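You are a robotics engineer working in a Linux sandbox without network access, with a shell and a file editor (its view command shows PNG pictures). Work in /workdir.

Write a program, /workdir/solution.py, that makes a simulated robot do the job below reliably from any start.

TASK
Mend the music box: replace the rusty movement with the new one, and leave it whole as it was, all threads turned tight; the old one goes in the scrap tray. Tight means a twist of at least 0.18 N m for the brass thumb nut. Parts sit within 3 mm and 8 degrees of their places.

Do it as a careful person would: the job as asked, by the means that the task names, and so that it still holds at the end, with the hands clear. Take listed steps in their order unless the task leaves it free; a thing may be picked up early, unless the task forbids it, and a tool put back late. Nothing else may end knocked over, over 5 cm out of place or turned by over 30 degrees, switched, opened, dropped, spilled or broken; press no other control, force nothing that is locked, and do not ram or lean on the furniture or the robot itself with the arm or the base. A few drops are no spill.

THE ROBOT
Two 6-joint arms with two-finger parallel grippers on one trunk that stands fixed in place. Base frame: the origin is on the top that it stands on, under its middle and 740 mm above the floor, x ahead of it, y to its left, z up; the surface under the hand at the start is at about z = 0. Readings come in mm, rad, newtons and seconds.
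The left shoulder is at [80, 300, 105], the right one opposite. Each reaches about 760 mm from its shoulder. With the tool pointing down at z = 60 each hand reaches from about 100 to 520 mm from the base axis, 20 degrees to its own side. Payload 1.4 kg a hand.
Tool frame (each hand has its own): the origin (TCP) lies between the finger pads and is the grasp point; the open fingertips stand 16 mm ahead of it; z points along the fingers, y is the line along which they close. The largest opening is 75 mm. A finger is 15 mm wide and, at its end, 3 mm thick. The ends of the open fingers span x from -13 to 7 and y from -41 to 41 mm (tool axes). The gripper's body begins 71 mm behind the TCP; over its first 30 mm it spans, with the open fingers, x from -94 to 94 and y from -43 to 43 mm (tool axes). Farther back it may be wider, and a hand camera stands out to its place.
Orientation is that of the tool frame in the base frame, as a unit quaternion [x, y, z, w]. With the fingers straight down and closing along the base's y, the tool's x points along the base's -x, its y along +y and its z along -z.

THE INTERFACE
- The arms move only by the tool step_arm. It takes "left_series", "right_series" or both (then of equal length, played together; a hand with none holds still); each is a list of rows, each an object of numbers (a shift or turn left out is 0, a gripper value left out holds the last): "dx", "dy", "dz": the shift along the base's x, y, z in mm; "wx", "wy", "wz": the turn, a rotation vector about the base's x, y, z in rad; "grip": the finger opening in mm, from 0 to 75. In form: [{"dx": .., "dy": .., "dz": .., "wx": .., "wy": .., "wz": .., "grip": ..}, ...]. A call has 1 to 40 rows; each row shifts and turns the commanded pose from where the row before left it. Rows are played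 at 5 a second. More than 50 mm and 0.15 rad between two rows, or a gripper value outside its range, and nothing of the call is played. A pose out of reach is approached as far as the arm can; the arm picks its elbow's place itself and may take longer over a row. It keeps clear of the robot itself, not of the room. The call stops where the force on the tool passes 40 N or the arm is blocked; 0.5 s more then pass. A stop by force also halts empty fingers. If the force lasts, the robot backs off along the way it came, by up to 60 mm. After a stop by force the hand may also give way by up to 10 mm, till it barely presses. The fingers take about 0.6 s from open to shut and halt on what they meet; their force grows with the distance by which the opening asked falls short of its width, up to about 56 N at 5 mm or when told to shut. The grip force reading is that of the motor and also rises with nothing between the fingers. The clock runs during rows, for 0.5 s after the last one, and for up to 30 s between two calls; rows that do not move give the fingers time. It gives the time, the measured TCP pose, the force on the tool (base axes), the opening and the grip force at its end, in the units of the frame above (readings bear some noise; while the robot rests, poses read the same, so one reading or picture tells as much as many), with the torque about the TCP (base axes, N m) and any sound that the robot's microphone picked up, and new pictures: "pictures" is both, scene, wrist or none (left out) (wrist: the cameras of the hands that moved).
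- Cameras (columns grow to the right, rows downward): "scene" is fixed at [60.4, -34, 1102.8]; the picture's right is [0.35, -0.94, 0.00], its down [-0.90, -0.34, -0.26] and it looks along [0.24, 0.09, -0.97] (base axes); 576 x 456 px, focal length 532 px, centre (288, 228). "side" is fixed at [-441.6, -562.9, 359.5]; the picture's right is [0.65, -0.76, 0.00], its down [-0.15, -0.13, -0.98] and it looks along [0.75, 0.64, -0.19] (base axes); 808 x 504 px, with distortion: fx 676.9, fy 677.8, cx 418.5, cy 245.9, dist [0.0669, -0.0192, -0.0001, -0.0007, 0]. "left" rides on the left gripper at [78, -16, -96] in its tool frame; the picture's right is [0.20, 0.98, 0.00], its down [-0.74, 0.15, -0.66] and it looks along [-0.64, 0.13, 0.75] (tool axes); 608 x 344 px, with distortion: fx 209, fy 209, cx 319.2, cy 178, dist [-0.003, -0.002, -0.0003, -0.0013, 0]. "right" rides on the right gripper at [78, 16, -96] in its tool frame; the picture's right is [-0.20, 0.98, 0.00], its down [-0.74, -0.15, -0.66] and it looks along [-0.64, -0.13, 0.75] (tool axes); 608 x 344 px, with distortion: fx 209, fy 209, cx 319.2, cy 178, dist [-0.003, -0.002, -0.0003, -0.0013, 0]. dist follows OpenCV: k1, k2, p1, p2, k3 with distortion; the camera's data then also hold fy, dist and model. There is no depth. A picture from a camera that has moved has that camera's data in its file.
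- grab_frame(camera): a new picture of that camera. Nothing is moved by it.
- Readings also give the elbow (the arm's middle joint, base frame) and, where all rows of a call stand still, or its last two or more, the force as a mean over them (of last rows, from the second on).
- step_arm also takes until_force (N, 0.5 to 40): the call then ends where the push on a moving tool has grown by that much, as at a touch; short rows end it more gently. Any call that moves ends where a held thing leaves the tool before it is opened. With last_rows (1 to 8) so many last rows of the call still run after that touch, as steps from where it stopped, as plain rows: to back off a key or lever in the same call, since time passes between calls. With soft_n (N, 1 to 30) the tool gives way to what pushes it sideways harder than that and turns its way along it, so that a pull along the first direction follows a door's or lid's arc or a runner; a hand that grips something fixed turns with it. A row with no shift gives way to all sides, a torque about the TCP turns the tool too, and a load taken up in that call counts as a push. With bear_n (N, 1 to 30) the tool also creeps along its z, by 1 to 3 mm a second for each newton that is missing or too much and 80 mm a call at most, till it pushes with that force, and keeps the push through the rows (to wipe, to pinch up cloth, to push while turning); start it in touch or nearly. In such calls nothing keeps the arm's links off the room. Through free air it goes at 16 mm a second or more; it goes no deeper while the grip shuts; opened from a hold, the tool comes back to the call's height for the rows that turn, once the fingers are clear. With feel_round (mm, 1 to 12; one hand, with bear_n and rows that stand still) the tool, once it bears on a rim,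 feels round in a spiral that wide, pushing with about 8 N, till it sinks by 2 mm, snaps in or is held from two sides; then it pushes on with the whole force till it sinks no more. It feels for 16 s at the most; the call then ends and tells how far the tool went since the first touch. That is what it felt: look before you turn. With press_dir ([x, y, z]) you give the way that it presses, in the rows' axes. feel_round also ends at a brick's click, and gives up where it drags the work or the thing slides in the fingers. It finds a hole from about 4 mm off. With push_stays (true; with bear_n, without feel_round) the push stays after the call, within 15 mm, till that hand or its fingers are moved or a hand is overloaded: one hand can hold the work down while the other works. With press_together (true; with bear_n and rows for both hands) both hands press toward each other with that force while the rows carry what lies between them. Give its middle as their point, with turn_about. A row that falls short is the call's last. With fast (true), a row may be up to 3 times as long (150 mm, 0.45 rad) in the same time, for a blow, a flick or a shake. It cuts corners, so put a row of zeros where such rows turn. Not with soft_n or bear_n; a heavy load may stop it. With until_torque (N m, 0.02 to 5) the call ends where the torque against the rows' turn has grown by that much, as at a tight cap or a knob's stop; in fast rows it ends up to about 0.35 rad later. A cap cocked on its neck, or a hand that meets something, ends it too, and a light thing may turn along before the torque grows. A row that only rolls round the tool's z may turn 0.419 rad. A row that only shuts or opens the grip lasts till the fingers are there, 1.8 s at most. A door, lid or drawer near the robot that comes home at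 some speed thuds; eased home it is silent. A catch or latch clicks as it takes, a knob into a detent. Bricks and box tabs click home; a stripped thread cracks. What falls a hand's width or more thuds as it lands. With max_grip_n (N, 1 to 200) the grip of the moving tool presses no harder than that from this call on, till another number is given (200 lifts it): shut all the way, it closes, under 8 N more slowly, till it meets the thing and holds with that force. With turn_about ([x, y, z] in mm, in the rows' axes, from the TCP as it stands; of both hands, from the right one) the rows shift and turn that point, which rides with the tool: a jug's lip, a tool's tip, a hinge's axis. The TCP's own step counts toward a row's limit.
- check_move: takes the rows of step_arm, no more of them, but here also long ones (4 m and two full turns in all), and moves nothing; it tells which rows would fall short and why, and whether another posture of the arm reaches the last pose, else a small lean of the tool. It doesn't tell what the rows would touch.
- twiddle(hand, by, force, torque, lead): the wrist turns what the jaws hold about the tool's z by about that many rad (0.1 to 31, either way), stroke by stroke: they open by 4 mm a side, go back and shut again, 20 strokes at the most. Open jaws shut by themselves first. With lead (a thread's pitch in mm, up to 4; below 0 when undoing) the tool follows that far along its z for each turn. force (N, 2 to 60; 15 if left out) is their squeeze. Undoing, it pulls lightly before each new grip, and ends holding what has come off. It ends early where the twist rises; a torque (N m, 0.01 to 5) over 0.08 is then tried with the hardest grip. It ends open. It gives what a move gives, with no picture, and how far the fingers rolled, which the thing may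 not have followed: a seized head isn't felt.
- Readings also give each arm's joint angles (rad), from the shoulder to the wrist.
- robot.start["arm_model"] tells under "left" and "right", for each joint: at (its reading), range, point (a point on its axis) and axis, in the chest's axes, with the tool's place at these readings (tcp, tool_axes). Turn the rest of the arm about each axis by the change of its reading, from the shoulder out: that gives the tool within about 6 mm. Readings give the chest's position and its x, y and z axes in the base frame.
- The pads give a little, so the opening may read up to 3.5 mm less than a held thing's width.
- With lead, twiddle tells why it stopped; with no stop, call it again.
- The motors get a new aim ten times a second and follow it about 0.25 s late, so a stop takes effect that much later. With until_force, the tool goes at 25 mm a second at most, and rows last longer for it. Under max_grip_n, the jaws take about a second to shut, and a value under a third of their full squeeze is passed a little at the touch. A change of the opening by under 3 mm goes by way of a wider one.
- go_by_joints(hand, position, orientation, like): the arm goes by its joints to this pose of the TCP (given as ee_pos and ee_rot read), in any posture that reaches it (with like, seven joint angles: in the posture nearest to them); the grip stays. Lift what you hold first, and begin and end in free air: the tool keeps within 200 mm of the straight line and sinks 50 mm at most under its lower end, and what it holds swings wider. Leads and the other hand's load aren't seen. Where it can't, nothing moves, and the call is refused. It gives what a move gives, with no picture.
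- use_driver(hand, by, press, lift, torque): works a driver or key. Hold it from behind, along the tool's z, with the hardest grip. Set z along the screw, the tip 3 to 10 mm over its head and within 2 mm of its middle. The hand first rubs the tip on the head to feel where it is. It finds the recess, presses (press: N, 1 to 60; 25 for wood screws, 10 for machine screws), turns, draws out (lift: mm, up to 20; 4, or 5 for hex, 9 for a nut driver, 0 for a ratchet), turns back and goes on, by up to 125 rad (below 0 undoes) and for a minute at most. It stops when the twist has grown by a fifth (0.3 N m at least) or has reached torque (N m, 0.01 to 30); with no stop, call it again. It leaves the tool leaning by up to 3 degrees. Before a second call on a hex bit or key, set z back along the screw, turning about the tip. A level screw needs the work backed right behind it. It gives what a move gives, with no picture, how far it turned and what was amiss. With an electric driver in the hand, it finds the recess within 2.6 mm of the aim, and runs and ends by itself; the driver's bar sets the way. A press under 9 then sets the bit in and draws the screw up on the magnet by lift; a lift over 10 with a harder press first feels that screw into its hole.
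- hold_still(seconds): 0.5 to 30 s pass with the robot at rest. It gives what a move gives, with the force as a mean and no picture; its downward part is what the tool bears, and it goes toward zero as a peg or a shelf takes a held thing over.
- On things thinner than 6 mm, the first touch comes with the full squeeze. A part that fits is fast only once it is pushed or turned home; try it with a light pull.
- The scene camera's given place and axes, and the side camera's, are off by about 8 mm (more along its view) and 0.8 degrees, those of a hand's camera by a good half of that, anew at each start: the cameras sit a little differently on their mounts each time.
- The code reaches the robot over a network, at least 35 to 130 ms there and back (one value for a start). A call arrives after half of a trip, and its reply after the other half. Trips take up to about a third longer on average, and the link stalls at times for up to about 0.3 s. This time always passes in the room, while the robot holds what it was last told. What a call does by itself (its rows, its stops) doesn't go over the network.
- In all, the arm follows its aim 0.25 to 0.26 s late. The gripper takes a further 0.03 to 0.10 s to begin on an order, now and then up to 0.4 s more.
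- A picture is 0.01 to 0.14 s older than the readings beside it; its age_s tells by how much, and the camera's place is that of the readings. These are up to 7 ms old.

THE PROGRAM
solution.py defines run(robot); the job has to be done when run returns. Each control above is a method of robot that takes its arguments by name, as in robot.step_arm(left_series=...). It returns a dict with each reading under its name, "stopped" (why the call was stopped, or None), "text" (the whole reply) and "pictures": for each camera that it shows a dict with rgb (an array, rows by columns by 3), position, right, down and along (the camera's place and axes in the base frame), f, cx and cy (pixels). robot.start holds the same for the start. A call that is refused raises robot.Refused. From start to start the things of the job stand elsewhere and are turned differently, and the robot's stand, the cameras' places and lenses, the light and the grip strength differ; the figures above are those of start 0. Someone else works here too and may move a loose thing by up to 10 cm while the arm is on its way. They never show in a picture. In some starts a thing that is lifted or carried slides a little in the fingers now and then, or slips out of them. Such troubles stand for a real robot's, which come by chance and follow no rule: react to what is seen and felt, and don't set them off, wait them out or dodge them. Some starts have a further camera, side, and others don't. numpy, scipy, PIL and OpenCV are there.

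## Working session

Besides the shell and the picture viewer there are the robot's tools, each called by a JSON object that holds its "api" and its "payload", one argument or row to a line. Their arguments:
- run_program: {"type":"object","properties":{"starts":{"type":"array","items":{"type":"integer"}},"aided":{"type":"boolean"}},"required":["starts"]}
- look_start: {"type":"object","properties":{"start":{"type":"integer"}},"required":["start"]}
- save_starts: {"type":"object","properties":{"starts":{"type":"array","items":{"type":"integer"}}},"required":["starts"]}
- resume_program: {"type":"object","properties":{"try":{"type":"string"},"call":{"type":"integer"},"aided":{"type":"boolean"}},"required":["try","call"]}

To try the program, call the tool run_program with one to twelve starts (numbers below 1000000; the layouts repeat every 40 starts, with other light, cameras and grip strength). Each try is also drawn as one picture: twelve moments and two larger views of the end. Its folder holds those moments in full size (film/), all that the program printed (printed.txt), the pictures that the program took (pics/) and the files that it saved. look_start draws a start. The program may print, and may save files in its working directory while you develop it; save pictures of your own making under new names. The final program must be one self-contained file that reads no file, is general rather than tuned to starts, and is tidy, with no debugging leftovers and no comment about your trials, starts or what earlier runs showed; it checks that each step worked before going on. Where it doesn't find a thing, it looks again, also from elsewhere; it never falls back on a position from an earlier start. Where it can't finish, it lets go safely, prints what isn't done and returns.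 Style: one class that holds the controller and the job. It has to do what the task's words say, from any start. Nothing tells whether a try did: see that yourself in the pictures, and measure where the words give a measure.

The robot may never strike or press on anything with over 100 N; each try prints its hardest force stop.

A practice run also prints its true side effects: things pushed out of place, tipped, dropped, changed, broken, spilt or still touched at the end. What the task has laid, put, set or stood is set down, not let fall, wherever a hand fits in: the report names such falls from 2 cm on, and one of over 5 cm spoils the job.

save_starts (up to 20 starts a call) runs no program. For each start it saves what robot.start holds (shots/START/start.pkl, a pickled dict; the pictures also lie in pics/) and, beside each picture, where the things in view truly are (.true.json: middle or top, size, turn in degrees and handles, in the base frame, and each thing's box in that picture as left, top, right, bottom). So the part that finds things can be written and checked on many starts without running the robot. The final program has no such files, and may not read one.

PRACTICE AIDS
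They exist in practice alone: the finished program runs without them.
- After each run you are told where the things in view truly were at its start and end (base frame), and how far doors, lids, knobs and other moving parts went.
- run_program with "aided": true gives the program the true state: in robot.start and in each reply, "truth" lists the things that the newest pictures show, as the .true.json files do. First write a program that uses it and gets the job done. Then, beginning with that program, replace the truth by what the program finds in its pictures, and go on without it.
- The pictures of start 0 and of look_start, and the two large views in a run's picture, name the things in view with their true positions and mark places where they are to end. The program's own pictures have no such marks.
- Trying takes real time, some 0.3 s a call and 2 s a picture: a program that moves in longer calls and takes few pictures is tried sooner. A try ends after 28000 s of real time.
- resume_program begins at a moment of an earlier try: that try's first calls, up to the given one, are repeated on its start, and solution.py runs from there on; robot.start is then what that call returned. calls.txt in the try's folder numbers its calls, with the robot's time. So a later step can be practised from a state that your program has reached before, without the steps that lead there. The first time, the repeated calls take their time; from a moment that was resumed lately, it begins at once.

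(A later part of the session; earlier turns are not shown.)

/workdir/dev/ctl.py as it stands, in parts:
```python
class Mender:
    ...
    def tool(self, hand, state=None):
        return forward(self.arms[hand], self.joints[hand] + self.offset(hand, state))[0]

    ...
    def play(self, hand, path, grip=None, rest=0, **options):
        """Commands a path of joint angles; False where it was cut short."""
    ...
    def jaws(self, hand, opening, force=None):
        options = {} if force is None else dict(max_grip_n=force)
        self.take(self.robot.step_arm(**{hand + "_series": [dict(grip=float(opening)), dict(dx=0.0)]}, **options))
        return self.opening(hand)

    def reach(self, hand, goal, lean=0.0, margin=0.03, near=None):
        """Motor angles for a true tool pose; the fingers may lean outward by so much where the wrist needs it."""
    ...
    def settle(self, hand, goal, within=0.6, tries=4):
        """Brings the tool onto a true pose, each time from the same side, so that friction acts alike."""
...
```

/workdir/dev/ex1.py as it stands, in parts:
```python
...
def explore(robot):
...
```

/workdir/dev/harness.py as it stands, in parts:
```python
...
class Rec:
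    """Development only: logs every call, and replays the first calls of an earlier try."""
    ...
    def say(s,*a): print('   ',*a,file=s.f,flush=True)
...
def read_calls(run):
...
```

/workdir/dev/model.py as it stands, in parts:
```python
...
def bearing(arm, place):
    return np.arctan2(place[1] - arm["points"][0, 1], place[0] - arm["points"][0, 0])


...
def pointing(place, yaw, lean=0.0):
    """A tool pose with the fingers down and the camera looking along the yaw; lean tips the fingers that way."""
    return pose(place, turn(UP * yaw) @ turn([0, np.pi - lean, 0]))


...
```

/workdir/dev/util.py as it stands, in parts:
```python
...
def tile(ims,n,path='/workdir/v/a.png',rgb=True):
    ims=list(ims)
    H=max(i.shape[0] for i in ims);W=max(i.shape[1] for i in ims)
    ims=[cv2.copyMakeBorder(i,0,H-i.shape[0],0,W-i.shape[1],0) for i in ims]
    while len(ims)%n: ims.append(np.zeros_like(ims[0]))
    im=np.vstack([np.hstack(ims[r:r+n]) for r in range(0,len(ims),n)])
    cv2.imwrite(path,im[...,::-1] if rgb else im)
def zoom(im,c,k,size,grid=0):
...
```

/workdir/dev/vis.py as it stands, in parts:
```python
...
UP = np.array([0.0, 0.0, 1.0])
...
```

```bash
cd /workdir; cat dev/harness.py dev/ex1.py dev/util.py dev/geo.py; cat runs/005_start38/trace.txt
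```

```text
import pickle, time, glob, os, traceback
np.set_printoptions(precision=2, suppress=True, linewidth=220)
class Rec:
    """Development only: logs every call, and replays the first calls of an earlier try."""
    def __init__(s, robot, replay=None, upto=10**9, folder='.'):
        s._r=robot; s.n=0; s.calls=[]; s.old=[]; s.upto=upto; s.folder=folder
        s.Refused=getattr(robot,'Refused',KeyError); s.f=open(folder+'/trace.txt','w'); s.t0=time.time(); s.out=open(folder+'/calls.pkl','wb')
        if replay: s.old=read_calls(replay); s.start=s.old[0][2]
        else: s.start=robot.start
        s._keep('start',{},s.start)
    def _keep(s,name,kw,res):
        r=res
        if isinstance(res,dict) and res.get('pictures'):
            r=dict(res,pictures={c:dict(p,rgb=cv2.imencode('.png',np.asarray(p['rgb']),[cv2.IMWRITE_PNG_COMPRESSION,1])[1]) for c,p in res['pictures'].items()})
        if s._r is not None: pickle.dump((name,kw,r),s.out); s.out.flush()
    def say(s,*a): print('   ',*a,file=s.f,flush=True)
    def __getattr__(s,name):
        def call(**kw):
            s.n+=1
            if s.n<len(s.old) and s.n<=s.upto:
                nm,k0,res=s.old[s.n]
                if nm!=name: s.say('REPLAY MISMATCH',s.n,nm,name); raise SystemExit('replay mismatch at %d %s %s'%(s.n,nm,name))
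            elif s._r is None: raise SystemExit('end of replay')
            else:
                try: res=getattr(s._r,name)(**kw)
                except s.Refused as e: res={'refused':str(e),'text':'REFUSED '+str(e)}
            s._keep(name,kw,res)
            h='left' if 'left_series' in kw or kw.get('hand')=='left' or kw.get('camera')=='left' else 'right'
            k={a:(len(b) if a.endswith('series') else b) for a,b in kw.items()}
            extra=[l for l in res['text'].split('\n') if not l.startswith(('left_','right_','t:','chest')) and 'joints allow' not in l]
            if name!='grab_frame' and h+'_ee_pos' in res: print(s.n,name,k,'t',res['t'],res[h+'_ee_pos'],'F',res[h+'_ft_force'],'T',res[h+'_wrist_torque'],'g',res[h+'_grip_width'],res[h+'_grip_force'],res.get('stopped') or '',*extra,file=s.f,flush=True)
            else: print(s.n,name,k,*([] if name=='grab_frame' else extra),file=s.f,flush=True)
            if 'refused' in res: raise s.Refused(res['refused'])
            return res
        return call
def read_calls(run):
    out=[]
    with open(glob.glob('/workdir/runs/%s/calls.pkl'%run)[0],'rb') as f:
        while True:
            try: name,kw,r=pickle.load(f)
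            except EOFError: break
            if isinstance(r,dict):
                for p in (r.get('pictures') or {}).values(): p['rgb']=cv2.imdecode(p['rgb'],1)
            out.append((name,kw,r))
    return out
def truth(res,name):
    return [t for t in res['truth'] if t['name']==name]
def explore(robot):
    m=Mender(robot); say=robot.say; h='left'; arm=m.arms[h]; snaps=[]
    T={t['name']:t for t in robot.start['truth']}
    m.state[:2]=T['music box case']['centre'][:2]
    t=T['leaflet']; fr=upright(t['centre'][:2]+[0],np.radians(t['yaw']+90))@pose((-96.5,0,0),turn([0,0.468,0]))
    m.furniture['leaflet']=(fr,(0,-210,0),(200,210,297))
    t=T['scrap tray']; m.furniture['tray']=(upright(t['centre'][:2]+[0],np.radians(t['yaw'])),(-65,-55,0),(65,55,22))
    t=T['new movement']; m.loose['new movement']=upright(t['centre'][:2]+[t['foot_top_z'][0]],np.radians(t['yaw']))
    def look(tag,sweep=0,box=True):
        v=m.picture(h); before=m.tool(h); q=m.sight_box(h,v,sweep) if box else 0
        say('look',tag,'merit %.2f'%q,'moved',step_of(inv(before)@m.tool(h))*[1,1,1,57,57,57],'box',m.state[:3],'tool in box',apply(inv(m.box()),m.tool(h)[:3,3]))
        snaps.append(dict(n=robot.n,tag=tag,camera=m.camera(h),tool=m.tool(h),eye=m.eye(h),box=m.box(),opening=m.opening(h),on_box=list(m.on_box),held=dict(m.held),loose=dict(m.loose),h=h))
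        pickle.dump(snaps,open('snaps.pkl','wb'))
    def at(p): return apply(m.box(),p)
    def settle(goal,**k): say('settle',m.settle(h,goal,**k)*[1,1,1,57,57,57],'lead',m.lead[h]*1000)
    m.travel(h,pointing((230,400,160),0.5),lean=0.5)
    say('fingers',m.calibrate_fingers(h),m.state[15:21])
    az=bearing(arm,at((0,0,0)))
    for k,(sw,z,back) in enumerate(((0,175,30),(-1.0,170,20),(1.0,170,20))):
        p=at((0,0,z))-back*np.array([np.cos(az+sw),np.sin(az+sw),0])
        m.travel(h,pointing(p,az+sw),lean=0.5); look('cal',40 if k==0 else 15)
    say('zero',m.state[3:9]*57,'mount',m.state[15:21]*[1,1,1,57,57,57])
    def pick(name,p,yaw,opening,force,lift,hover=25):
        goal=pointing(p,yaw)
        m.travel(h,raised(goal,max(hover,150-p[2] if name=='cone' else 0)),grip=opening); look(name+' above')
        m.slide(h,raised(goal,8)); settle(raised(goal,5)); m.slide(h,goal,4); look(name+' around')
        say('grip',m.jaws(h,0,force)); look(name+' gripped')
        m.held[h]=(name,inv(m.tool(h))@m.box()@pose(SEATS[name])); m.on_box.remove(name)
        m.slide(h,raised(m.tool(h),lift),6); look(name+' lifted')
    def put(spot,opening,yaw=None):
        name,grasp=m.held[h]
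        tool=pointing(list(spot)+[0],bearing(arm,spot) if yaw is None else yaw); goal=raised(tool,-(tool@grasp)[2,3])
        m.travel(h,raised(goal,15)); look(name+' over table',box=False); settle(raised(goal,6),within=1.5)
        for _ in range(4):
            m.slide(h,raised(m.tool(h),-2.5),3); say('height',(m.tool(h)@grasp)[2,3])
        f=m.tool(h)@grasp; m.jaws(h,opening); m.loose[name]=upright((f[0,3],f[1,3],0),heading(f)); del m.held[h]
        m.slide(h,raised(m.tool(h),25)); look(name+' put',box=False)
        m.slide(h,raised(m.tool(h),35),15); look(name+' put',box=False)
    pick('cone',at((0,0,77+TIP)),az,50,15,35); put((200,450),50)
    pick('dish',at((0,0,66+TIP)),az,75,15,45); put((120,520),75)
    for sw in (-1.2,0,1.2):
        m.travel(h,pointing(at((0,0,125)),az+sw)); look('spindle')
    p=at((0,67,65+TIP)); goal=pointing(p,bearing(arm,p))
    m.travel(h,raised(goal,35),grip=42); look('nut above'); m.slide(h,raised(goal,8)); settle(raised(goal,3)); m.slide(h,goal,4); look('nut around')
    for by in (-6.3,-6.3):
        m.take(robot.twiddle(hand=h,by=by,force=25,lead=-1.0)); m.aim[h]=m.read_pose(h); look('nut turned')
def run(robot):
    explore(Rec(robot))
import pickle, numpy as np, cv2, sys, glob, json
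sys.path.insert(0,'/workdir/dev')
from base import *
def load(run): return pickle.load(open(glob.glob(f'/workdir/runs/{run}*/log.pkl')[0] if not run.endswith('.pkl') else run,'rb'))
def tile(ims,n,path='/workdir/v/a.png',rgb=True):
    ims=list(ims)
    H=max(i.shape[0] for i in ims);W=max(i.shape[1] for i in ims)
    ims=[cv2.copyMakeBorder(i,0,H-i.shape[0],0,W-i.shape[1],0) for i in ims]
    while len(ims)%n: ims.append(np.zeros_like(ims[0]))
    im=np.vstack([np.hstack(ims[r:r+n]) for r in range(0,len(ims),n)])
    cv2.imwrite(path,im[...,::-1] if rgb else im)
def zoom(im,c,k,size,grid=0):
    w,h=size
    M=np.array([[k,0,w/2-k*c[0]],[0,k,h/2-k*c[1]]],float); o=cv2.warpAffine(np.ascontiguousarray(im),M,(w,h),flags=cv2.INTER_CUBIC)
    if grid:
        for u in range(0,900,grid):
            X_=int(round(k*u+M[0,2])); Y_=int(round(k*u+M[1,2]))
            if 0<=X_<w: cv2.line(o,(X_,0),(X_,8),(0,255,255)); cv2.putText(o,str(u),(X_+2,18),0,0.4,(0,255,255))
            if 0<=Y_<h: cv2.line(o,(0,Y_),(8,Y_),(0,255,255)); cv2.putText(o,str(u),(10,Y_+4),0,0.4,(0,255,255))
    return o
def proj(p,P):
    R=np.array([p['right'],p['down'],p['along']]); d=(np.atleast_2d(P)-p['position'])@R.T
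    return np.c_[p['cx']+p['f']*d[:,0]/d[:,2],p['cy']+p['f']*d[:,1]/d[:,2]]
from vis import *
G=dict(bx=58,by=115,bz=14,sx=48,sy=105,sr=4,sz=15,fo=52,fi=40,fl=70,fz=22,eo=99,ei=86,el=30,px=39,py=85,pz=22,wx=31,wy=81,cx=29,cy=79,nr=13,nz=66,cr=7,dr=27,dz0=63.5,dz1=75.5,k1=12,kz=85,k2=3,kz2=129)
def board(g): 
    return [block(-g['bx'],g['bx'],-g['by'],g['by'],0,g['bz'],'board')]+[turned(g['sr'],g['sr'],g['bz']-1,g['sz'],'screw',a*g['sx'],b*g['sy'],12) for a in (-1,1) for b in (-1,1)]+[block(a*g['fi'],a*g['fo'],-g['fl'],g['fl'],g['bz'],g['fz'],'fence') for a in (-1,1)]+[block(-g['el'],g['el'],a*g['ei'],a*g['eo'],g['bz'],g['fz'],'fence') for a in (-1,1)]
def case(g): return [block(-g['px'],g['px'],-g['py'],g['py'],14,g['pz'],'case'),block(-g['wx'],g['wx'],-g['wy'],g['wy'],g['pz'],54,'case')]
def top(g):
    s=[block(-g['cx'],g['cx'],-g['cy'],g['cy'],54,62,'cover')]
    for y in (-67,67): s+=[turned(g['cr'],g['cr'],62,g['nz'],'brass',0,y,12),turned(g['nr'],g['nr'],g['nz'],76,'brass',0,y)]
    s+=[turned(g['dr'],g['dr'],g['dz0'],g['dz1'],'metal'),turned(12,g['k1'],75.5,g['kz'],'pink'),turned(g['k1'],g['k2'],g['kz'],g['kz2'],'pink')]
    return s
def whole(g): return shape(board(g)+case(g)+top(g))
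F=dict(z0=16,a0=7,b0=-5,t0=2.5,z1=-2,a1=7,t1=6,z2=-35,a2=7,t2=22,b2=-55,i2=1.5)
def fingers(f,w,paint='finger'):
    out=[]
    b1=f['b0']+(f['b2']-f['b0'])*(f['z1']-f['z0'])/(f['z2']-f['z0'])
    for s in (-1,1):
        ring=lambda z,a,b,t:[(b,s*w/2,z),(a,s*w/2,z),(a,s*(w/2+t),z),(b,s*(w/2+t),z)]
        r0=ring(f['z0'],f['a0'],f['b0'],f['t0']); r1=ring(f['z1'],f['a1'],b1,f['t1']); r2=ring(f['z2'],f['a2'],f['b2'],f['t2'])
        out+=[(r0,r1,paint),(r1,r2,paint)]
    return out
def handmask(w):
    return [block(-110,12,-w/2-32,w/2+32,-75,-33,'mask')]
def draw(view,body,frame,others=(),k=2,im=None,col=(0,255,0),reach=2):
    if im is None: im=cv2.resize((255*(view['rgb']/255)**0.8).astype(np.uint8),None,fx=k,fy=k,interpolation=cv2.INTER_CUBIC)
    m=outline(view,body,frame,others)
    if len(m['points'])==0: return im
    uv=pixels(view,apply(frame,m['points'])); fo,w=find_edges(view,m,frame,reach)
    for a,b,c in zip(uv,fo,w):
        good=c>0.2 and np.linalg.norm(a-b)<0.7
        cv2.circle(im,tuple(np.round(((a+0.5)*k-0.5)*16).astype(int)),14,col if good else (255,0,255),-1,cv2.LINE_AA,4)
    return im
def cam_search(view,body,frame,others,px=40,step=2.5,rolls=(0,),blur=1.5):
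    m=outline(view,body,frame,others,spacing=6,clear=1.0)
    a=np.arange(-px,px+.1,step)/view['focal'][0]
    R=Rotation.from_rotvec([(i,j,r) for i in a for j in a for r in rolls]).as_matrix()
    fr=np.tile(np.eye(4),(len(R),1,1)); fr[:,:3,:3]=R; fr=fr@frame
    sc=search(view,m,fr,blur); return fr[sc.argmax()],sc.max()
def bundle(items,build,g,keys,iters=6,reaches=(3,2,2,2,2,2,2,2,2,2),gsd=3.0,spread=(20,20,20,.2,.2,.2),verbose=True):
    """items: dict(view,frame,oth,arg[,prior,spread]); build(g,arg)->shape. items may share a pose through 'group'."""
    g=dict(g); K=len(keys)
    for it in range(iters):
        reach=reaches[min(it,len(reaches)-1)]; cache={}; groups={}
        for n,I in enumerate(items):
            a=I.get('arg')
            if a not in cache:
                B=build(g,a); cache[a]=(B,[(build(dict(g,**{k:g[k]+0.01}),a)['ends']-B['ends'])/0.01 for k in keys])
            B,dE=cache[a]; v=I['view']; fr=I['frame']
            m=outline(v,B,fr,I['oth'])
            if len(m['points'])<8: continue
            fo,w=find_edges(v,m,fr,reach); miss,rows=edge_rows(v,m,fr,fo)
            w=w/(1+(miss/(0.3*reach))**2)**2
            sh=m['share'][:,None]
            Jg=np.stack([((d[m['edge'],0]*(1-sh)+d[m['edge'],1]*sh)*rows[:,:3]).sum(1) for d in dE],1)
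            groups.setdefault(I.get('group',n),[]).append((I,miss,rows,Jg,w))
        S=np.eye(K)/gsd**2; b=np.zeros(K); back=[]; ws=[]
        for gr in groups.values():
            miss,rows,Jg,w=[np.concatenate([e[i] for e in gr]) for i in (1,2,3,4)]; I=gr[0][0]; ws.append(w.mean())
            P=np.diag(1/np.square(I.get('spread',spread)))
            A=rows.T@(rows*w[:,None])+P; C=rows.T@(Jg*w[:,None]); r=rows.T@(w*miss)
            if 'prior' in I: r=r+P@step_of(inv(I['frame'])@I['prior'])
            Ai=np.linalg.inv(A); S+=Jg.T@(Jg*w[:,None])-C.T@Ai@C; b+=Jg.T@(w*miss)-C.T@Ai@r; back.append((gr,Ai,C,r))
        d=np.linalg.solve(S,b)
        for k,x in zip(keys,d): g[k]+=x
        for gr,Ai,C,r in back:
            st=nudge(Ai@(r-C@d))
            for e in gr: e[0]['frame']=e[0]['frame']@st
        if verbose: print(it,'merit %.3f'%np.mean(ws),'max step %.2f'%np.abs(d).max())
    sd=np.sqrt(np.diag(np.linalg.inv(S)))
    print(', '.join('%s=%.2f(%.2f)'%(k,g[k],s) for k,s in zip(keys,sd)))
    return g
1 step_arm {'left_series': 13} t 3.3 [229.6, 399.9, 163.5] F [1.3, 1.2, 2.6] T [-0.05, 0.05, 0.01] g 75.0 0.1 
2 step_arm {'left_series': 2} t 4.7 [229.7, 399.9, 163.0] F [-0.9, -0.6, 0.5] T [-0.04, 0.02, -0.01] g 20.4 0.0 
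3 grab_frame {'camera': 'left'}
4 step_arm {'left_series': 2} t 6.0 [229.7, 399.9, 163.0] F [-0.4, 0.7, 0.8] T [-0.06, 0.01, 0.0] g 50.4 0.0 
5 grab_frame {'camera': 'left'}
6 step_arm {'left_series': 2} t 7.2 [229.7, 399.9, 162.9] F [-0.1, -0.3, 1.5] T [0.0, 0.01, -0.02] g 75.0 0.0 
7 grab_frame {'camera': 'left'}
    fingers 0.7932011886560553 [ 0.    0.35 -3.39 -0.   -0.01 -0.  ]
8 step_arm {'left_series': 14} t 10.9 [215.3, 196.8, 175.5] F [0.5, 1.4, -1.7] T [-0.06, -0.02, -0.07] g 75.0 0.1 
9 grab_frame {'camera': 'left'}
    look cal merit 0.40 moved [-2.41  0.16 -1.18  0.41 -1.04 -1.28] box [244.92 179.31  -0.02] tool in box [-27.96  15.69 176.82]
10 step_arm {'left_series': 12} t 14.3 [242.4, 201.2, 167.9] F [-2.5, 0.0, -1.6] T [-0.01, -0.07, 0.02] g 75.0 0.0 
11 grab_frame {'camera': 'left'}
    look cal merit 0.43 moved [-4.73  5.35  0.42 -0.26 -0.32  0.25] box [250.69 175.07  -0.02] tool in box [ -1.91  20.74 168.64]
12 step_arm {'left_series': 21} t 19.4 [223.4, 171.5, 168.8] F [1.7, -0.6, 2.3] T [-0.02, 0.03, -0.05] g 75.0 0.1 
13 grab_frame {'camera': 'left'}
    look cal merit 0.40 moved [ 2.67  1.98 -0.03 -0.25  0.05 -0.25] box [247.65 177.07  -0.02] tool in box [-18.57  -9.84 170.46]
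    zero [-0.35  0.23 -0.58 -0.79 -0.42  1.1 ] mount [-0.24  0.23 -3.4  -0.16 -0.31 -0.24]
14 step_arm {'left_series': 13} t 22.8 [243.2, 181.2, 150.2] F [1.8, -0.5, 1.9] T [0.02, 0.04, 0.04] g 50.0 0.1 
15 grab_frame {'camera': 'left'}
    look cone above merit 0.37 moved [ 0.71 -0.01 -0.34 -0.07 -0.08 -0.24] box [246.92 177.3   -0.02] tool in box [  0.16   0.16 151.13]
16 step_arm {'left_series': 7} t 24.9 [243.7, 180.5, 101.5] F [1.8, 0.1, 1.8] T [0.04, 0.04, 0.01] g 50.0 0.2 
17 step_arm {'left_series': 7} t 26.9 [244.1, 180.8, 99.6] F [-0.1, 0.1, 1.0] T [0.03, 0.0, 0.01] g 50.0 0.0 
18 step_arm {'left_series': 7} t 28.9 [243.5, 180.7, 95.4] F [0.1, -1.3, 1.3] T [0.02, 0.04, 0.02] g 50.0 0.1 
19 step_arm {'left_series': 7} t 30.9 [243.4, 180.7, 97.1] F [0.6, -1.3, 1.4] T [0.02, 0.02, 0.05] g 50.0 0.1 
    settle [ 0.02 -0.33 -0.5  -0.06 -0.17 -0.15] lead [-1.47  9.48  1.92  0.02 -1.8  -9.29]
20 step_arm {'left_series': 2} t 31.9 [243.9, 180.9, 92.5] F [-1.0, 0.0, 0.6] T [0.06, 0.03, 0.05] g 50.0 0.0 
21 grab_frame {'camera': 'left'}
    look cone around merit 0.35 moved [-0.35 -0.49  0.2  -0.17  0.01  0.02] box [247.05 177.02  -0.01] tool in box [ 0.96 -0.59 93.2 ]
22 step_arm {'left_series': 2, 'max_grip_n': 15} t 34.9 [243.7, 181.5, 92.1] F [0.3, -1.3, 1.5] T [0.08, 0.0, 0.01] g 23.1 9.8 
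    grip 23.1
23 grab_frame {'camera': 'left'}
    look cone gripped merit 0.38 moved [ 0.27 -0.15  0.03 -0.06  0.08 -0.09] box [246.81 177.16  -0.01] tool in box [ 0.69 -0.11 92.77]
24 step_arm {'left_series': 6} t 36.9 [242.4, 182.3, 121.4] F [-1.2, 1.0, -3.1] T [0.0, -0.08, -0.02] g 23.1 9.7 
25 grab_frame {'camera': 'left'}
    look cone lifted merit 0.42 moved [-1.43 -0.    0.28  0.01 -0.22  0.03] box [247.09 177.03  -0.01] tool in box [  0.08   0.16 121.69]
26 step_arm {'left_series': 24} t 42.5 [193.5, 446.9, 33.9] F [0.1, -1.0, 1.6] T [-0.04, 0.07, 0.02] g 23.1 10.0 
27 grab_frame {'camera': 'left'}
    look cone over table merit 0.00 moved [0. 0. 0. 0. 0. 0.] box [247.09 177.03  -0.01] tool in box [-51.71 273.43  34.25]
28 step_arm {'left_series': 7} t 44.6 [194.4, 446.6, 22.7] F [0.6, 0.2, 1.5] T [-0.01, 0.03, 0.02] g 23.1 10.1 
    settle [-0.42  0.7   0.28 -0.14 -0.09  0.42] lead [-1.6   8.79  1.54  2.62 -4.25 -2.04]
29 step_arm {'left_series': 1} t 45.4 [194.1, 446.4, 19.9] F [0.6, -0.1, 1.6] T [0.02, 0.07, 0.04] g 23.1 10.1 
    height 2.907093960093203
30 step_arm {'left_series': 1} t 46.1 [194.0, 446.1, 18.2] F [0.2, -0.3, 1.7] T [-0.01, 0.04, 0.02] g 23.1 9.7 
    height 1.2024656362513646
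31 step_arm {'left_series': 1} t 46.9 [193.9, 446.1, 16.7] F [1.2, 0.0, 3.0] T [0.04, 0.02, 0.06] g 23.1 10.3 
    height -0.30160424110040296
32 step_arm {'left_series': 1} t 47.7 [194.2, 445.9, 16.5] F [0.0, 0.1, 4.1] T [0.07, 0.0, 0.04] g 23.1 9.9 
    height -0.5022838663410312
33 step_arm {'left_series': 2} t 48.9 [200.9, 439.7, 17.7] F [0.9, -4.0, 5.8] T [0.1, 0.02, -0.03] g 49.8 0.0 
34 step_arm {'left_series': 4} t 50.2 [194.3, 442.0, 32.2] F [-1.9, -2.1, -2.6] T [-0.03, -0.11, 0.03] g 50.1 0.0 
35 grab_frame {'camera': 'left'}
    look cone put merit 0.00 moved [0. 0. 0. 0. 0. 0.] box [247.09 177.03  -0.01] tool in box [-50.77 268.34  32.44]
36 step_arm {'left_series': 3} t 51.5 [194.0, 441.6, 68.4] F [0.0, -0.6, -2.6] T [0.0, -0.07, 0.04] g 50.1 0.0 
37 grab_frame {'camera': 'left'}
    look cone put merit 0.00 moved [0. 0. 0. 0. 0. 0.] box [247.09 177.03  -0.01] tool in box [-51.24 267.74  68.8 ]
38 step_arm {'left_series': 22} t 56.7 [243.6, 180.0, 109.0] F [1.3, 1.1, 0.4] T [-0.01, 0.0, -0.01] g 75.0 0.0 
39 grab_frame {'camera': 'left'}
    look dish above merit 0.40 moved [ 0.08 -0.36 -0.38  0.06 -0.06  0.02] box [246.95 177.04  -0.01] tool in box [  0.88  -1.57 109.97]
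40 step_arm {'left_series': 3} t 58.0 [242.4, 182.2, 87.8] F [0.8, 0.2, 2.1] T [-0.02, 0.04, -0.04] g 75.0 0.1 
41 step_arm {'left_series': 7} t 60.0 [243.1, 181.3, 85.8] F [0.3, -0.5, 1.4] T [0.03, 0.0, 0.05] g 75.0 0.0 
    settle [-0.48 -0.13 -0.13  0.03  0.1  -0.31] lead [-0.91  5.39  5.12  0.67 -3.78 -6.84]
42 step_arm {'left_series': 2} t 61.0 [242.2, 182.0, 80.9] F [0.2, -1.4, 1.2] T [0.02, 0.01, 0.03] g 75.0 0.1 
43 grab_frame {'camera': 'left'}
    look dish around merit 0.33 moved [ 0.14 -0.02  0.22 -0.09  0.11  0.02] box [246.81 177.04  -0.01] tool in box [-0.41  0.35 81.48]
44 step_arm {'left_series': 2, 'max_grip_n': 15} t 63.6 [242.7, 182.1, 80.6] F [0.3, -0.1, 0.7] T [0.0, 0.01, 0.03] g 52.6 10.0 
    grip 52.6
45 grab_frame {'camera': 'left'}
    look dish gripped merit 0.33 moved [ 0.03 -0.15 -0.02 -0.1   0.07  0.06] box [246.71 177.14  -0.01] tool in box [ 0.11  0.26 81.22]
46 step_arm {'left_series': 8} t 65.9 [241.8, 183.2, 118.5] F [-0.3, -0.2, -2.4] T [0.01, -0.01, 0.03] g 52.6 9.4 
47 grab_frame {'camera': 'left'}
    look dish lifted merit 0.45 moved [-0.93 -0.35  0.17  0.11 -0.2  -0.03] box [246.95 177.08  -0.01] tool in box [ -0.69   0.76 118.73]
48 step_arm {'left_series': 29} t 72.6 [115.1, 514.4, 33.5] F [-0.4, -0.1, 1.1] T [-0.03, 0.04, -0.05] g 52.6 9.6 
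49 grab_frame {'camera': 'left'}
    look dish over table merit 0.00 moved [0. 0. 0. 0. 0. 0.] box [246.95 177.08  -0.01] tool in box [-132.81  341.91   33.78]
50 step_arm {'left_series': 7} t 74.7 [116.9, 512.8, 22.6] F [0.3, -0.8, 1.3] T [-0.01, 0.05, 0.03] g 52.6 9.7 
    settle [ 1.   -0.28  0.86  0.11 -0.23 -0.04] lead [-0.64 11.28 -4.41  8.25 -1.91 -7.38]
51 step_arm {'left_series': 1} t 75.4 [116.6, 512.6, 20.1] F [1.6, 0.5, 1.7] T [-0.02, 0.07, 0.04] g 52.6 9.4 
    height 2.6375660794206297
52 step_arm {'left_series': 1} t 76.2 [116.9, 513.2, 18.8] F [0.2, 0.8, 2.3] T [0.08, 0.11, 0.01] g 52.6 9.4 
    height 1.3208697505141984
53 step_arm {'left_series': 1} t 77.0 [117.0, 513.4, 18.6] F [0.2, -0.1, 4.1] T [0.04, 0.06, 0.02] g 52.6 10.1 
    height 1.1385063427462079
54 step_arm {'left_series': 1} t 77.8 [117.0, 513.4, 18.5] F [0.5, 1.4, 6.3] T [-0.02, 0.1, 0.0] g 52.6 10.1 
    height 1.0377474786165912
55 step_arm {'left_series': 2} t 79.0 [122.7, 511.9, 19.1] F [1.9, -0.7, 7.3] T [0.2, 0.2, -0.02] g 74.3 0.0 
56 step_arm {'left_series': 4} t 80.3 [119.0, 509.3, 32.5] F [0.1, -3.0, -2.1] T [0.0, -0.06, 0.07] g 74.8 0.0 
57 grab_frame {'camera': 'left'}
    look dish put merit 0.00 moved [0. 0. 0. 0. 0. 0.] box [246.95 177.08  -0.01] tool in box [-128.77  336.76   32.7 ]
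58 step_arm {'left_series': 3} t 81.6 [119.0, 508.4, 66.4] F [0.8, -2.7, -3.8] T [0.08, -0.06, 0.02] g 74.8 0.0 
59 grab_frame {'camera': 'left'}
    look dish put merit 0.00 moved [0. 0. 0. 0. 0. 0.] box [246.95 177.08  -0.01] tool in box [-128.81  335.63   66.77]
60 step_arm {'left_series': 40} t 90.4 [266.3, 228.8, 154.1] F [2.0, -0.9, 1.7] T [-0.02, 0.02, 0.07] g 74.8 0.1 
61 step_arm {'left_series': 9} t 92.8 [245.3, 179.8, 124.7] F [2.0, -1.7, 1.8] T [0.01, 0.04, 0.04] g 74.8 0.0 
62 grab_frame {'camera': 'left'}
    look spindle merit 0.45 moved [ 0.74 -3.33  0.54  0.27  0.04 -0.14] box [244.16 176.86  -0.01] tool in box [  1.13   0.57 125.25]
63 step_arm {'left_series': 11} t 95.8 [240.8, 181.5, 124.7] F [-1.7, 1.6, -2.2] T [-0.02, 0.02, -0.07] g 74.8 0.2 
64 grab_frame {'camera': 'left'}
    look spindle merit 0.48 moved [ 0.1  -1.72 -0.02  0.06 -0.17 -0.23] box [243.35 177.19  -0.  ] tool in box [ -2.67  -0.96 125.27]
65 step_arm {'left_series': 11} t 98.7 [241.6, 180.3, 123.8] F [1.2, -0.9, 1.1] T [0.0, 0.04, -0.04] g 74.8 0.1 
66 grab_frame {'camera': 'left'}
    look spindle merit 0.45 moved [-0.42  0.77 -0.18  0.04 -0.17  0.03] box [243.32 178.12  -0.  ] tool in box [  0.81  -1.64 125.1 ]
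67 step_arm {'left_series': 16} t 102.7 [242.9, 248.9, 115.8] F [2.7, -1.3, 1.3] T [-0.01, 0.04, 0.06] g 41.7 0.1 
68 grab_frame {'camera': 'left'}
    look nut above merit 0.38 moved [-0.47 -0.12 -0.77  0.04  0.05 -0.08] box [243.87 177.88  -0.  ] tool in box [  0.81  67.17 117.2 ]
69 step_arm {'left_series': 4} t 104.3 [241.4, 249.0, 88.6] F [1.1, -0.3, 1.5] T [0.03, 0.04, 0.02] g 41.7 0.1 
70 step_arm {'left_series': 7} t 106.3 [241.9, 248.6, 84.5] F [-1.0, -0.7, 1.3] T [0.03, 0.02, 0.02] g 41.7 0.0 
71 step_arm {'left_series': 7} t 108.4 [240.7, 249.6, 82.7] F [0.4, -1.0, 1.3] T [0.08, 0.0, 0.02] g 41.7 0.1 
72 step_arm {'left_series': 7} t 110.4 [241.2, 248.4, 81.8] F [-0.2, -0.6, 2.1] T [0.08, 0.04, 0.03] g 41.7 0.1 
73 step_arm {'left_series': 7} t 112.4 [241.4, 250.1, 82.8] F [-0.6, -1.9, 1.2] T [-0.01, 0.01, 0.04] g 41.7 0.0 
    settle [ 0.19  1.04 -0.47 -0.16  0.07  0.23] lead [-1.61  7.38  8.28 -6.67 -4.83 -4.18]
74 step_arm {'left_series': 1} t 113.1 [241.3, 250.0, 78.9] F [-0.3, 0.7, 2.2] T [0.04, 0.04, 0.0] g 41.7 0.1 
75 grab_frame {'camera': 'left'}
    look nut around merit 0.35 moved [-0.41  0.25 -0.11 -0.05  0.05 -0.04] box [244.18 177.52  -0.  ] tool in box [-0.2  68.68 80.19]
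76 twiddle {'hand': 'left', 'by': -6.3, 'force': 25, 'lead': -1.0} t 186.8 [232.6, 247.9, 77.3] F [-1.2, 0.0, 0.4] T [-0.05, 0.05, -0.03] g 74.5 0.0  fingers rolled: -1.117 strokes: 4
77 grab_frame {'camera': 'left'}
    look nut turned merit 0.39 moved [-0.06  0.13 -0.82  0.35  0.17  0.29] box [243.5  178.96  -0.  ] tool in box [-6.15 68.58 80.  ]
78 twiddle {'hand': 'left', 'by': -6.3, 'force': 25, 'lead': -1.0} t 234.1 [209.3, 262.6, 72.0] F [-1.4, 1.5, 1.8] T [-0.02, 0.12, -0.03] g 0.0 39.4 the grip shut on nothing fingers rolled: 0.0 strokes: 0 stopped: the grip shut on nothing
79 grab_frame {'camera': 'left'}
    look nut turned merit 0.32 moved [-0.82 -0.97 -0.29 -0.09 -0.04 -0.48] box [244.75 179.13   0.  ] tool in box [-29.87  84.67  74.12]
```

```bash
cd /workdir; cat runs/005_start38/calls.txt | head -100 | cut -c1-200 | sed -n '1,12p;70,100p'; cat > /tmp/a.py <<'E'
import sys; sys.path.insert(0,'/workdir/dev')
import numpy as np, cv2
exec(open('/workdir/dev/vis.py').read()); exec(open('/workdir/dev/harness.py').read())
from util import tile, zoom
C=read_calls('005_start38')
ims=[]
for n in (21,25,27,43,47,49,62,75,77):
    im=C[n][2]['pictures']['left']['rgb']
    z=zoom(im,(304,190),2.2,(640,440)); cv2.putText(z,str(n),(5,20),0,0.7,(0,255,0)); ims.append(z)
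tile(ims,3)
print(C[76][2]['text'])
E
python3 /tmp/a.py
```

```text
1 3.3 s step_arm
2 4.7 s step_arm
3 4.7 s grab_frame
4 6.0 s step_arm
5 6.0 s grab_frame
6 7.2 s step_arm
7 7.3 s grab_frame
8 10.9 s step_arm
9 11.0 s grab_frame
10 14.3 s step_arm
11 14.4 s grab_frame
12 19.4 s step_arm
70 106.3 s step_arm
71 108.4 s step_arm
72 110.4 s step_arm
73 112.4 s step_arm
74 113.1 s step_arm
75 113.2 s grab_frame
76 186.8 s twiddle
77 186.8 s grab_frame
78 234.1 s twiddle
79 234.2 s grab_frame
t: 186.8
left_ee_pos: [232.6, 247.9, 77.3]
left_ee_rot: [0.838, -0.545, -0.011, 0.016]
left_ft_force: [-1.2, 0.0, 0.4]
left_mean force: [-0.63, -0.89, 0.98]
left_wrist_torque: [-0.05, 0.05, -0.03]
left_grip_width: 74.5
left_grip_force: 0.0
left_joint angles: [0.059, -0.417, 0.0, 2.344, 1.25, 1.555, 2.047]
left_elbow: [-27.1, 304.9, 345.9]
right_ee_pos: [397.0, -296.1, 120.3]
right_ee_rot: [-0.001, 1.0, 0.003, -0.016]
right_ft_force: [-0.5, -0.4, 0.2]
right_mean force: [0.07, -0.14, 0.23]
right_wrist_torque: [-0.01, -0.03, -0.01]
right_grip_width: 75.0
right_grip_force: 0.1
right_joint angles: [0.007, 0.459, 0.0, 1.283, 1.431, 1.564, 0.005]
right_elbow: [197.0, -299.1, 342.0]
chest position: [0.1, -0.1, 105.1]
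chest axes: [[1.0, 0.0, 0.0], [0.0, 1.0, 0.0], [0.0, 0.0, 1.0]]
fingers rolled: -1.117
strokes: 4
```

View /workdir/v/a.png

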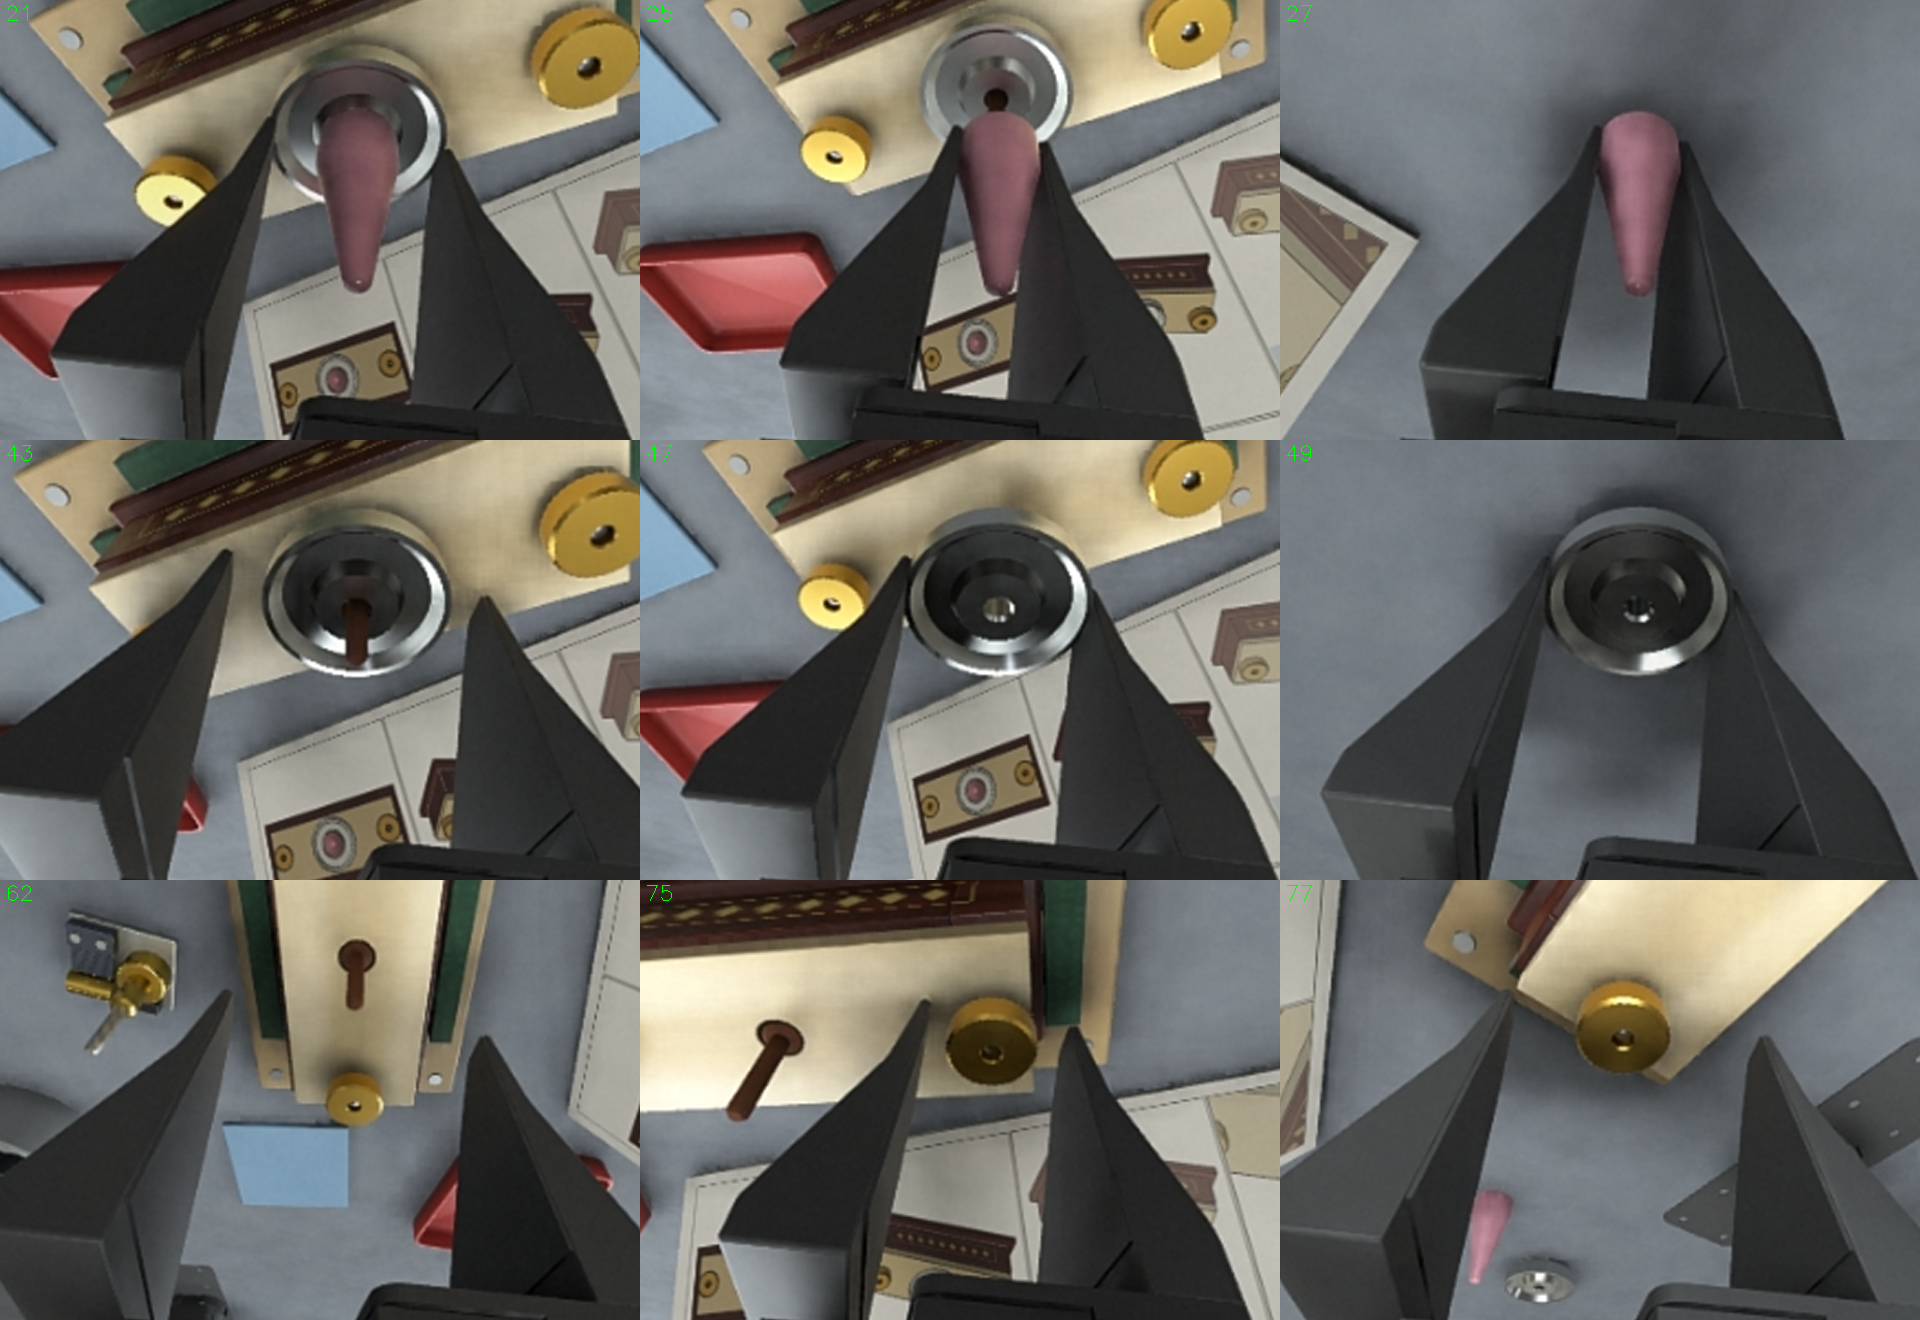

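```bash
cd /workdir; python3 - <<'E'
s=open('dev/ex1.py').read()
i=s.index("    for by in (-6.3,-6.3):")
s=s[:i]+'''    def arc(c,y0,y1,rise=0,step=0.13,**k):
        n=int(abs(y1-y0)/step)+1
        path=[m.reach(h,pointing(c+UP*rise*t,y0+(y1-y0)*t),margin=0.0)+m.lead[h]*0.5 for t in np.arange(1,n+1)/n]
        return m.play(h,path,**k)
    def nut():
        r=robot.grab_frame(camera=h); say('truth',[(t['name'],t['centre'],t['yaw'],t.get('foot_top_z')) for t in r['truth'] if 'nut' in t['name']])
    say(robot.start['truth'])
    az=bearing(arm,p); A=1.5; rise=0
    nut()
    arc(p,az,az-A)
    for k in range(7):
        c=p+UP*rise
        settle(pointing(c,az-A),within=1.2,tries=2)
        m.jaws(h,0,30)
        if k==0:
            for j in range(6): arc(c,az-A+0.05*j,az-A+0.05*(j+1),rest=2)
            arc(c,az-A+0.3,az+A,0.5,rest=2)
        else: arc(c,az-A,az+A,0.5,rest=2)
        nut()
        z0=m.tool(h)[2,3]
        m.play(h,[m.reach(h,pointing(c+UP*8,az+A),margin=0.0)],rest=3); say('pull',m.tool(h)[2,3]-z0)
        if m.tool(h)[2,3]-z0>3: nut(); break
        m.play(h,[m.reach(h,pointing(c+UP*2,az+A),margin=0.0)],rest=1)
        m.jaws(h,42); rise+=0.5
        arc(p+UP*rise,az+A,az-A)
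def run(robot):
    explore(Rec(robot,'005_start38',75))
'''
open('dev/ex2.py','w').write(s)
E
cat dev/vis.py dev/model.py dev/ctl.py dev/harness.py dev/ex2.py > solution.py
```

```text
(no output)
```

{"api": "resume_program", "payload": {
  "try": "005_start38",
  "call": 75,
  "aided": true
}}

```text
start 38: the program ran to its end; ended at 259 s after 65 calls; force stops 0; side effects: none; picture: runs/006_start38/film.png
truly, at the start (base frame, mm): new movement middle [116.0, 144.0, 37.0], turned 163.0 degrees; pale wooden cover middle [240.0, 180.0, 58.0], turned -90.0 degrees; silver ring dish middle [240.0, 180.0, 70.0], turned -90.0 degrees; pink ring cone middle [240.0, 180.0, 103.0], turned -90.0 degrees; brass thumb nut middle [240.0, 247.0, 69.0], turned -90.0 degrees; brass thumb nut middle [240.0, 113.0, 69.0], turned -90.0 degrees; music scrap top [360.0, -58.0, 4.0], turned -105.0 degrees; leaflet middle [437.0, 264.0, 133.0], turned -79.0 degrees; music box case middle [240.0, 180.0, 44.0], turned -90.0 degrees; scrap tray middle [360.0, -58.0, 11.0], turned -105.0 degrees; blue parts mat middle [190.0, -30.0, 3.0], turned -90.0 degrees; white stock tub middle [568.0, -644.0, 35.0], turned -90.0 degrees
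truly, at the end (base frame, mm): new movement middle [116.0, 144.0, 37.0], turned 163.0 degrees; pale wooden cover middle [240.0, 180.0, 58.0], turned -90.0 degrees; silver ring dish middle [120.0, 517.0, 6.0], turned 19.0 degrees; pink ring cone middle [196.0, 447.0, 28.0], turned -9.0 degrees; brass thumb nut middle [240.0, 247.0, 72.0], turned 29.0 degrees; brass thumb nut middle [239.0, 113.0, 69.0], turned -90.0 degrees; rusty movement middle [239.0, 168.0, 59.0], turned -90.0 degrees; music scrap top [360.0, -58.0, 4.0], turned -105.0 degrees; music box case middle [240.0, 180.0, 44.0], turned -90.0 degrees; leaflet middle [437.0, 264.0, 133.0], turned -79.0 degrees; scrap tray middle [360.0, -58.0, 11.0], turned -105.0 degrees; blue parts mat middle [190.0, -30.0, 3.0], turned -90.0 degrees; white stock tub middle [568.0, -644.0, 35.0], turned -90.0 degrees
```

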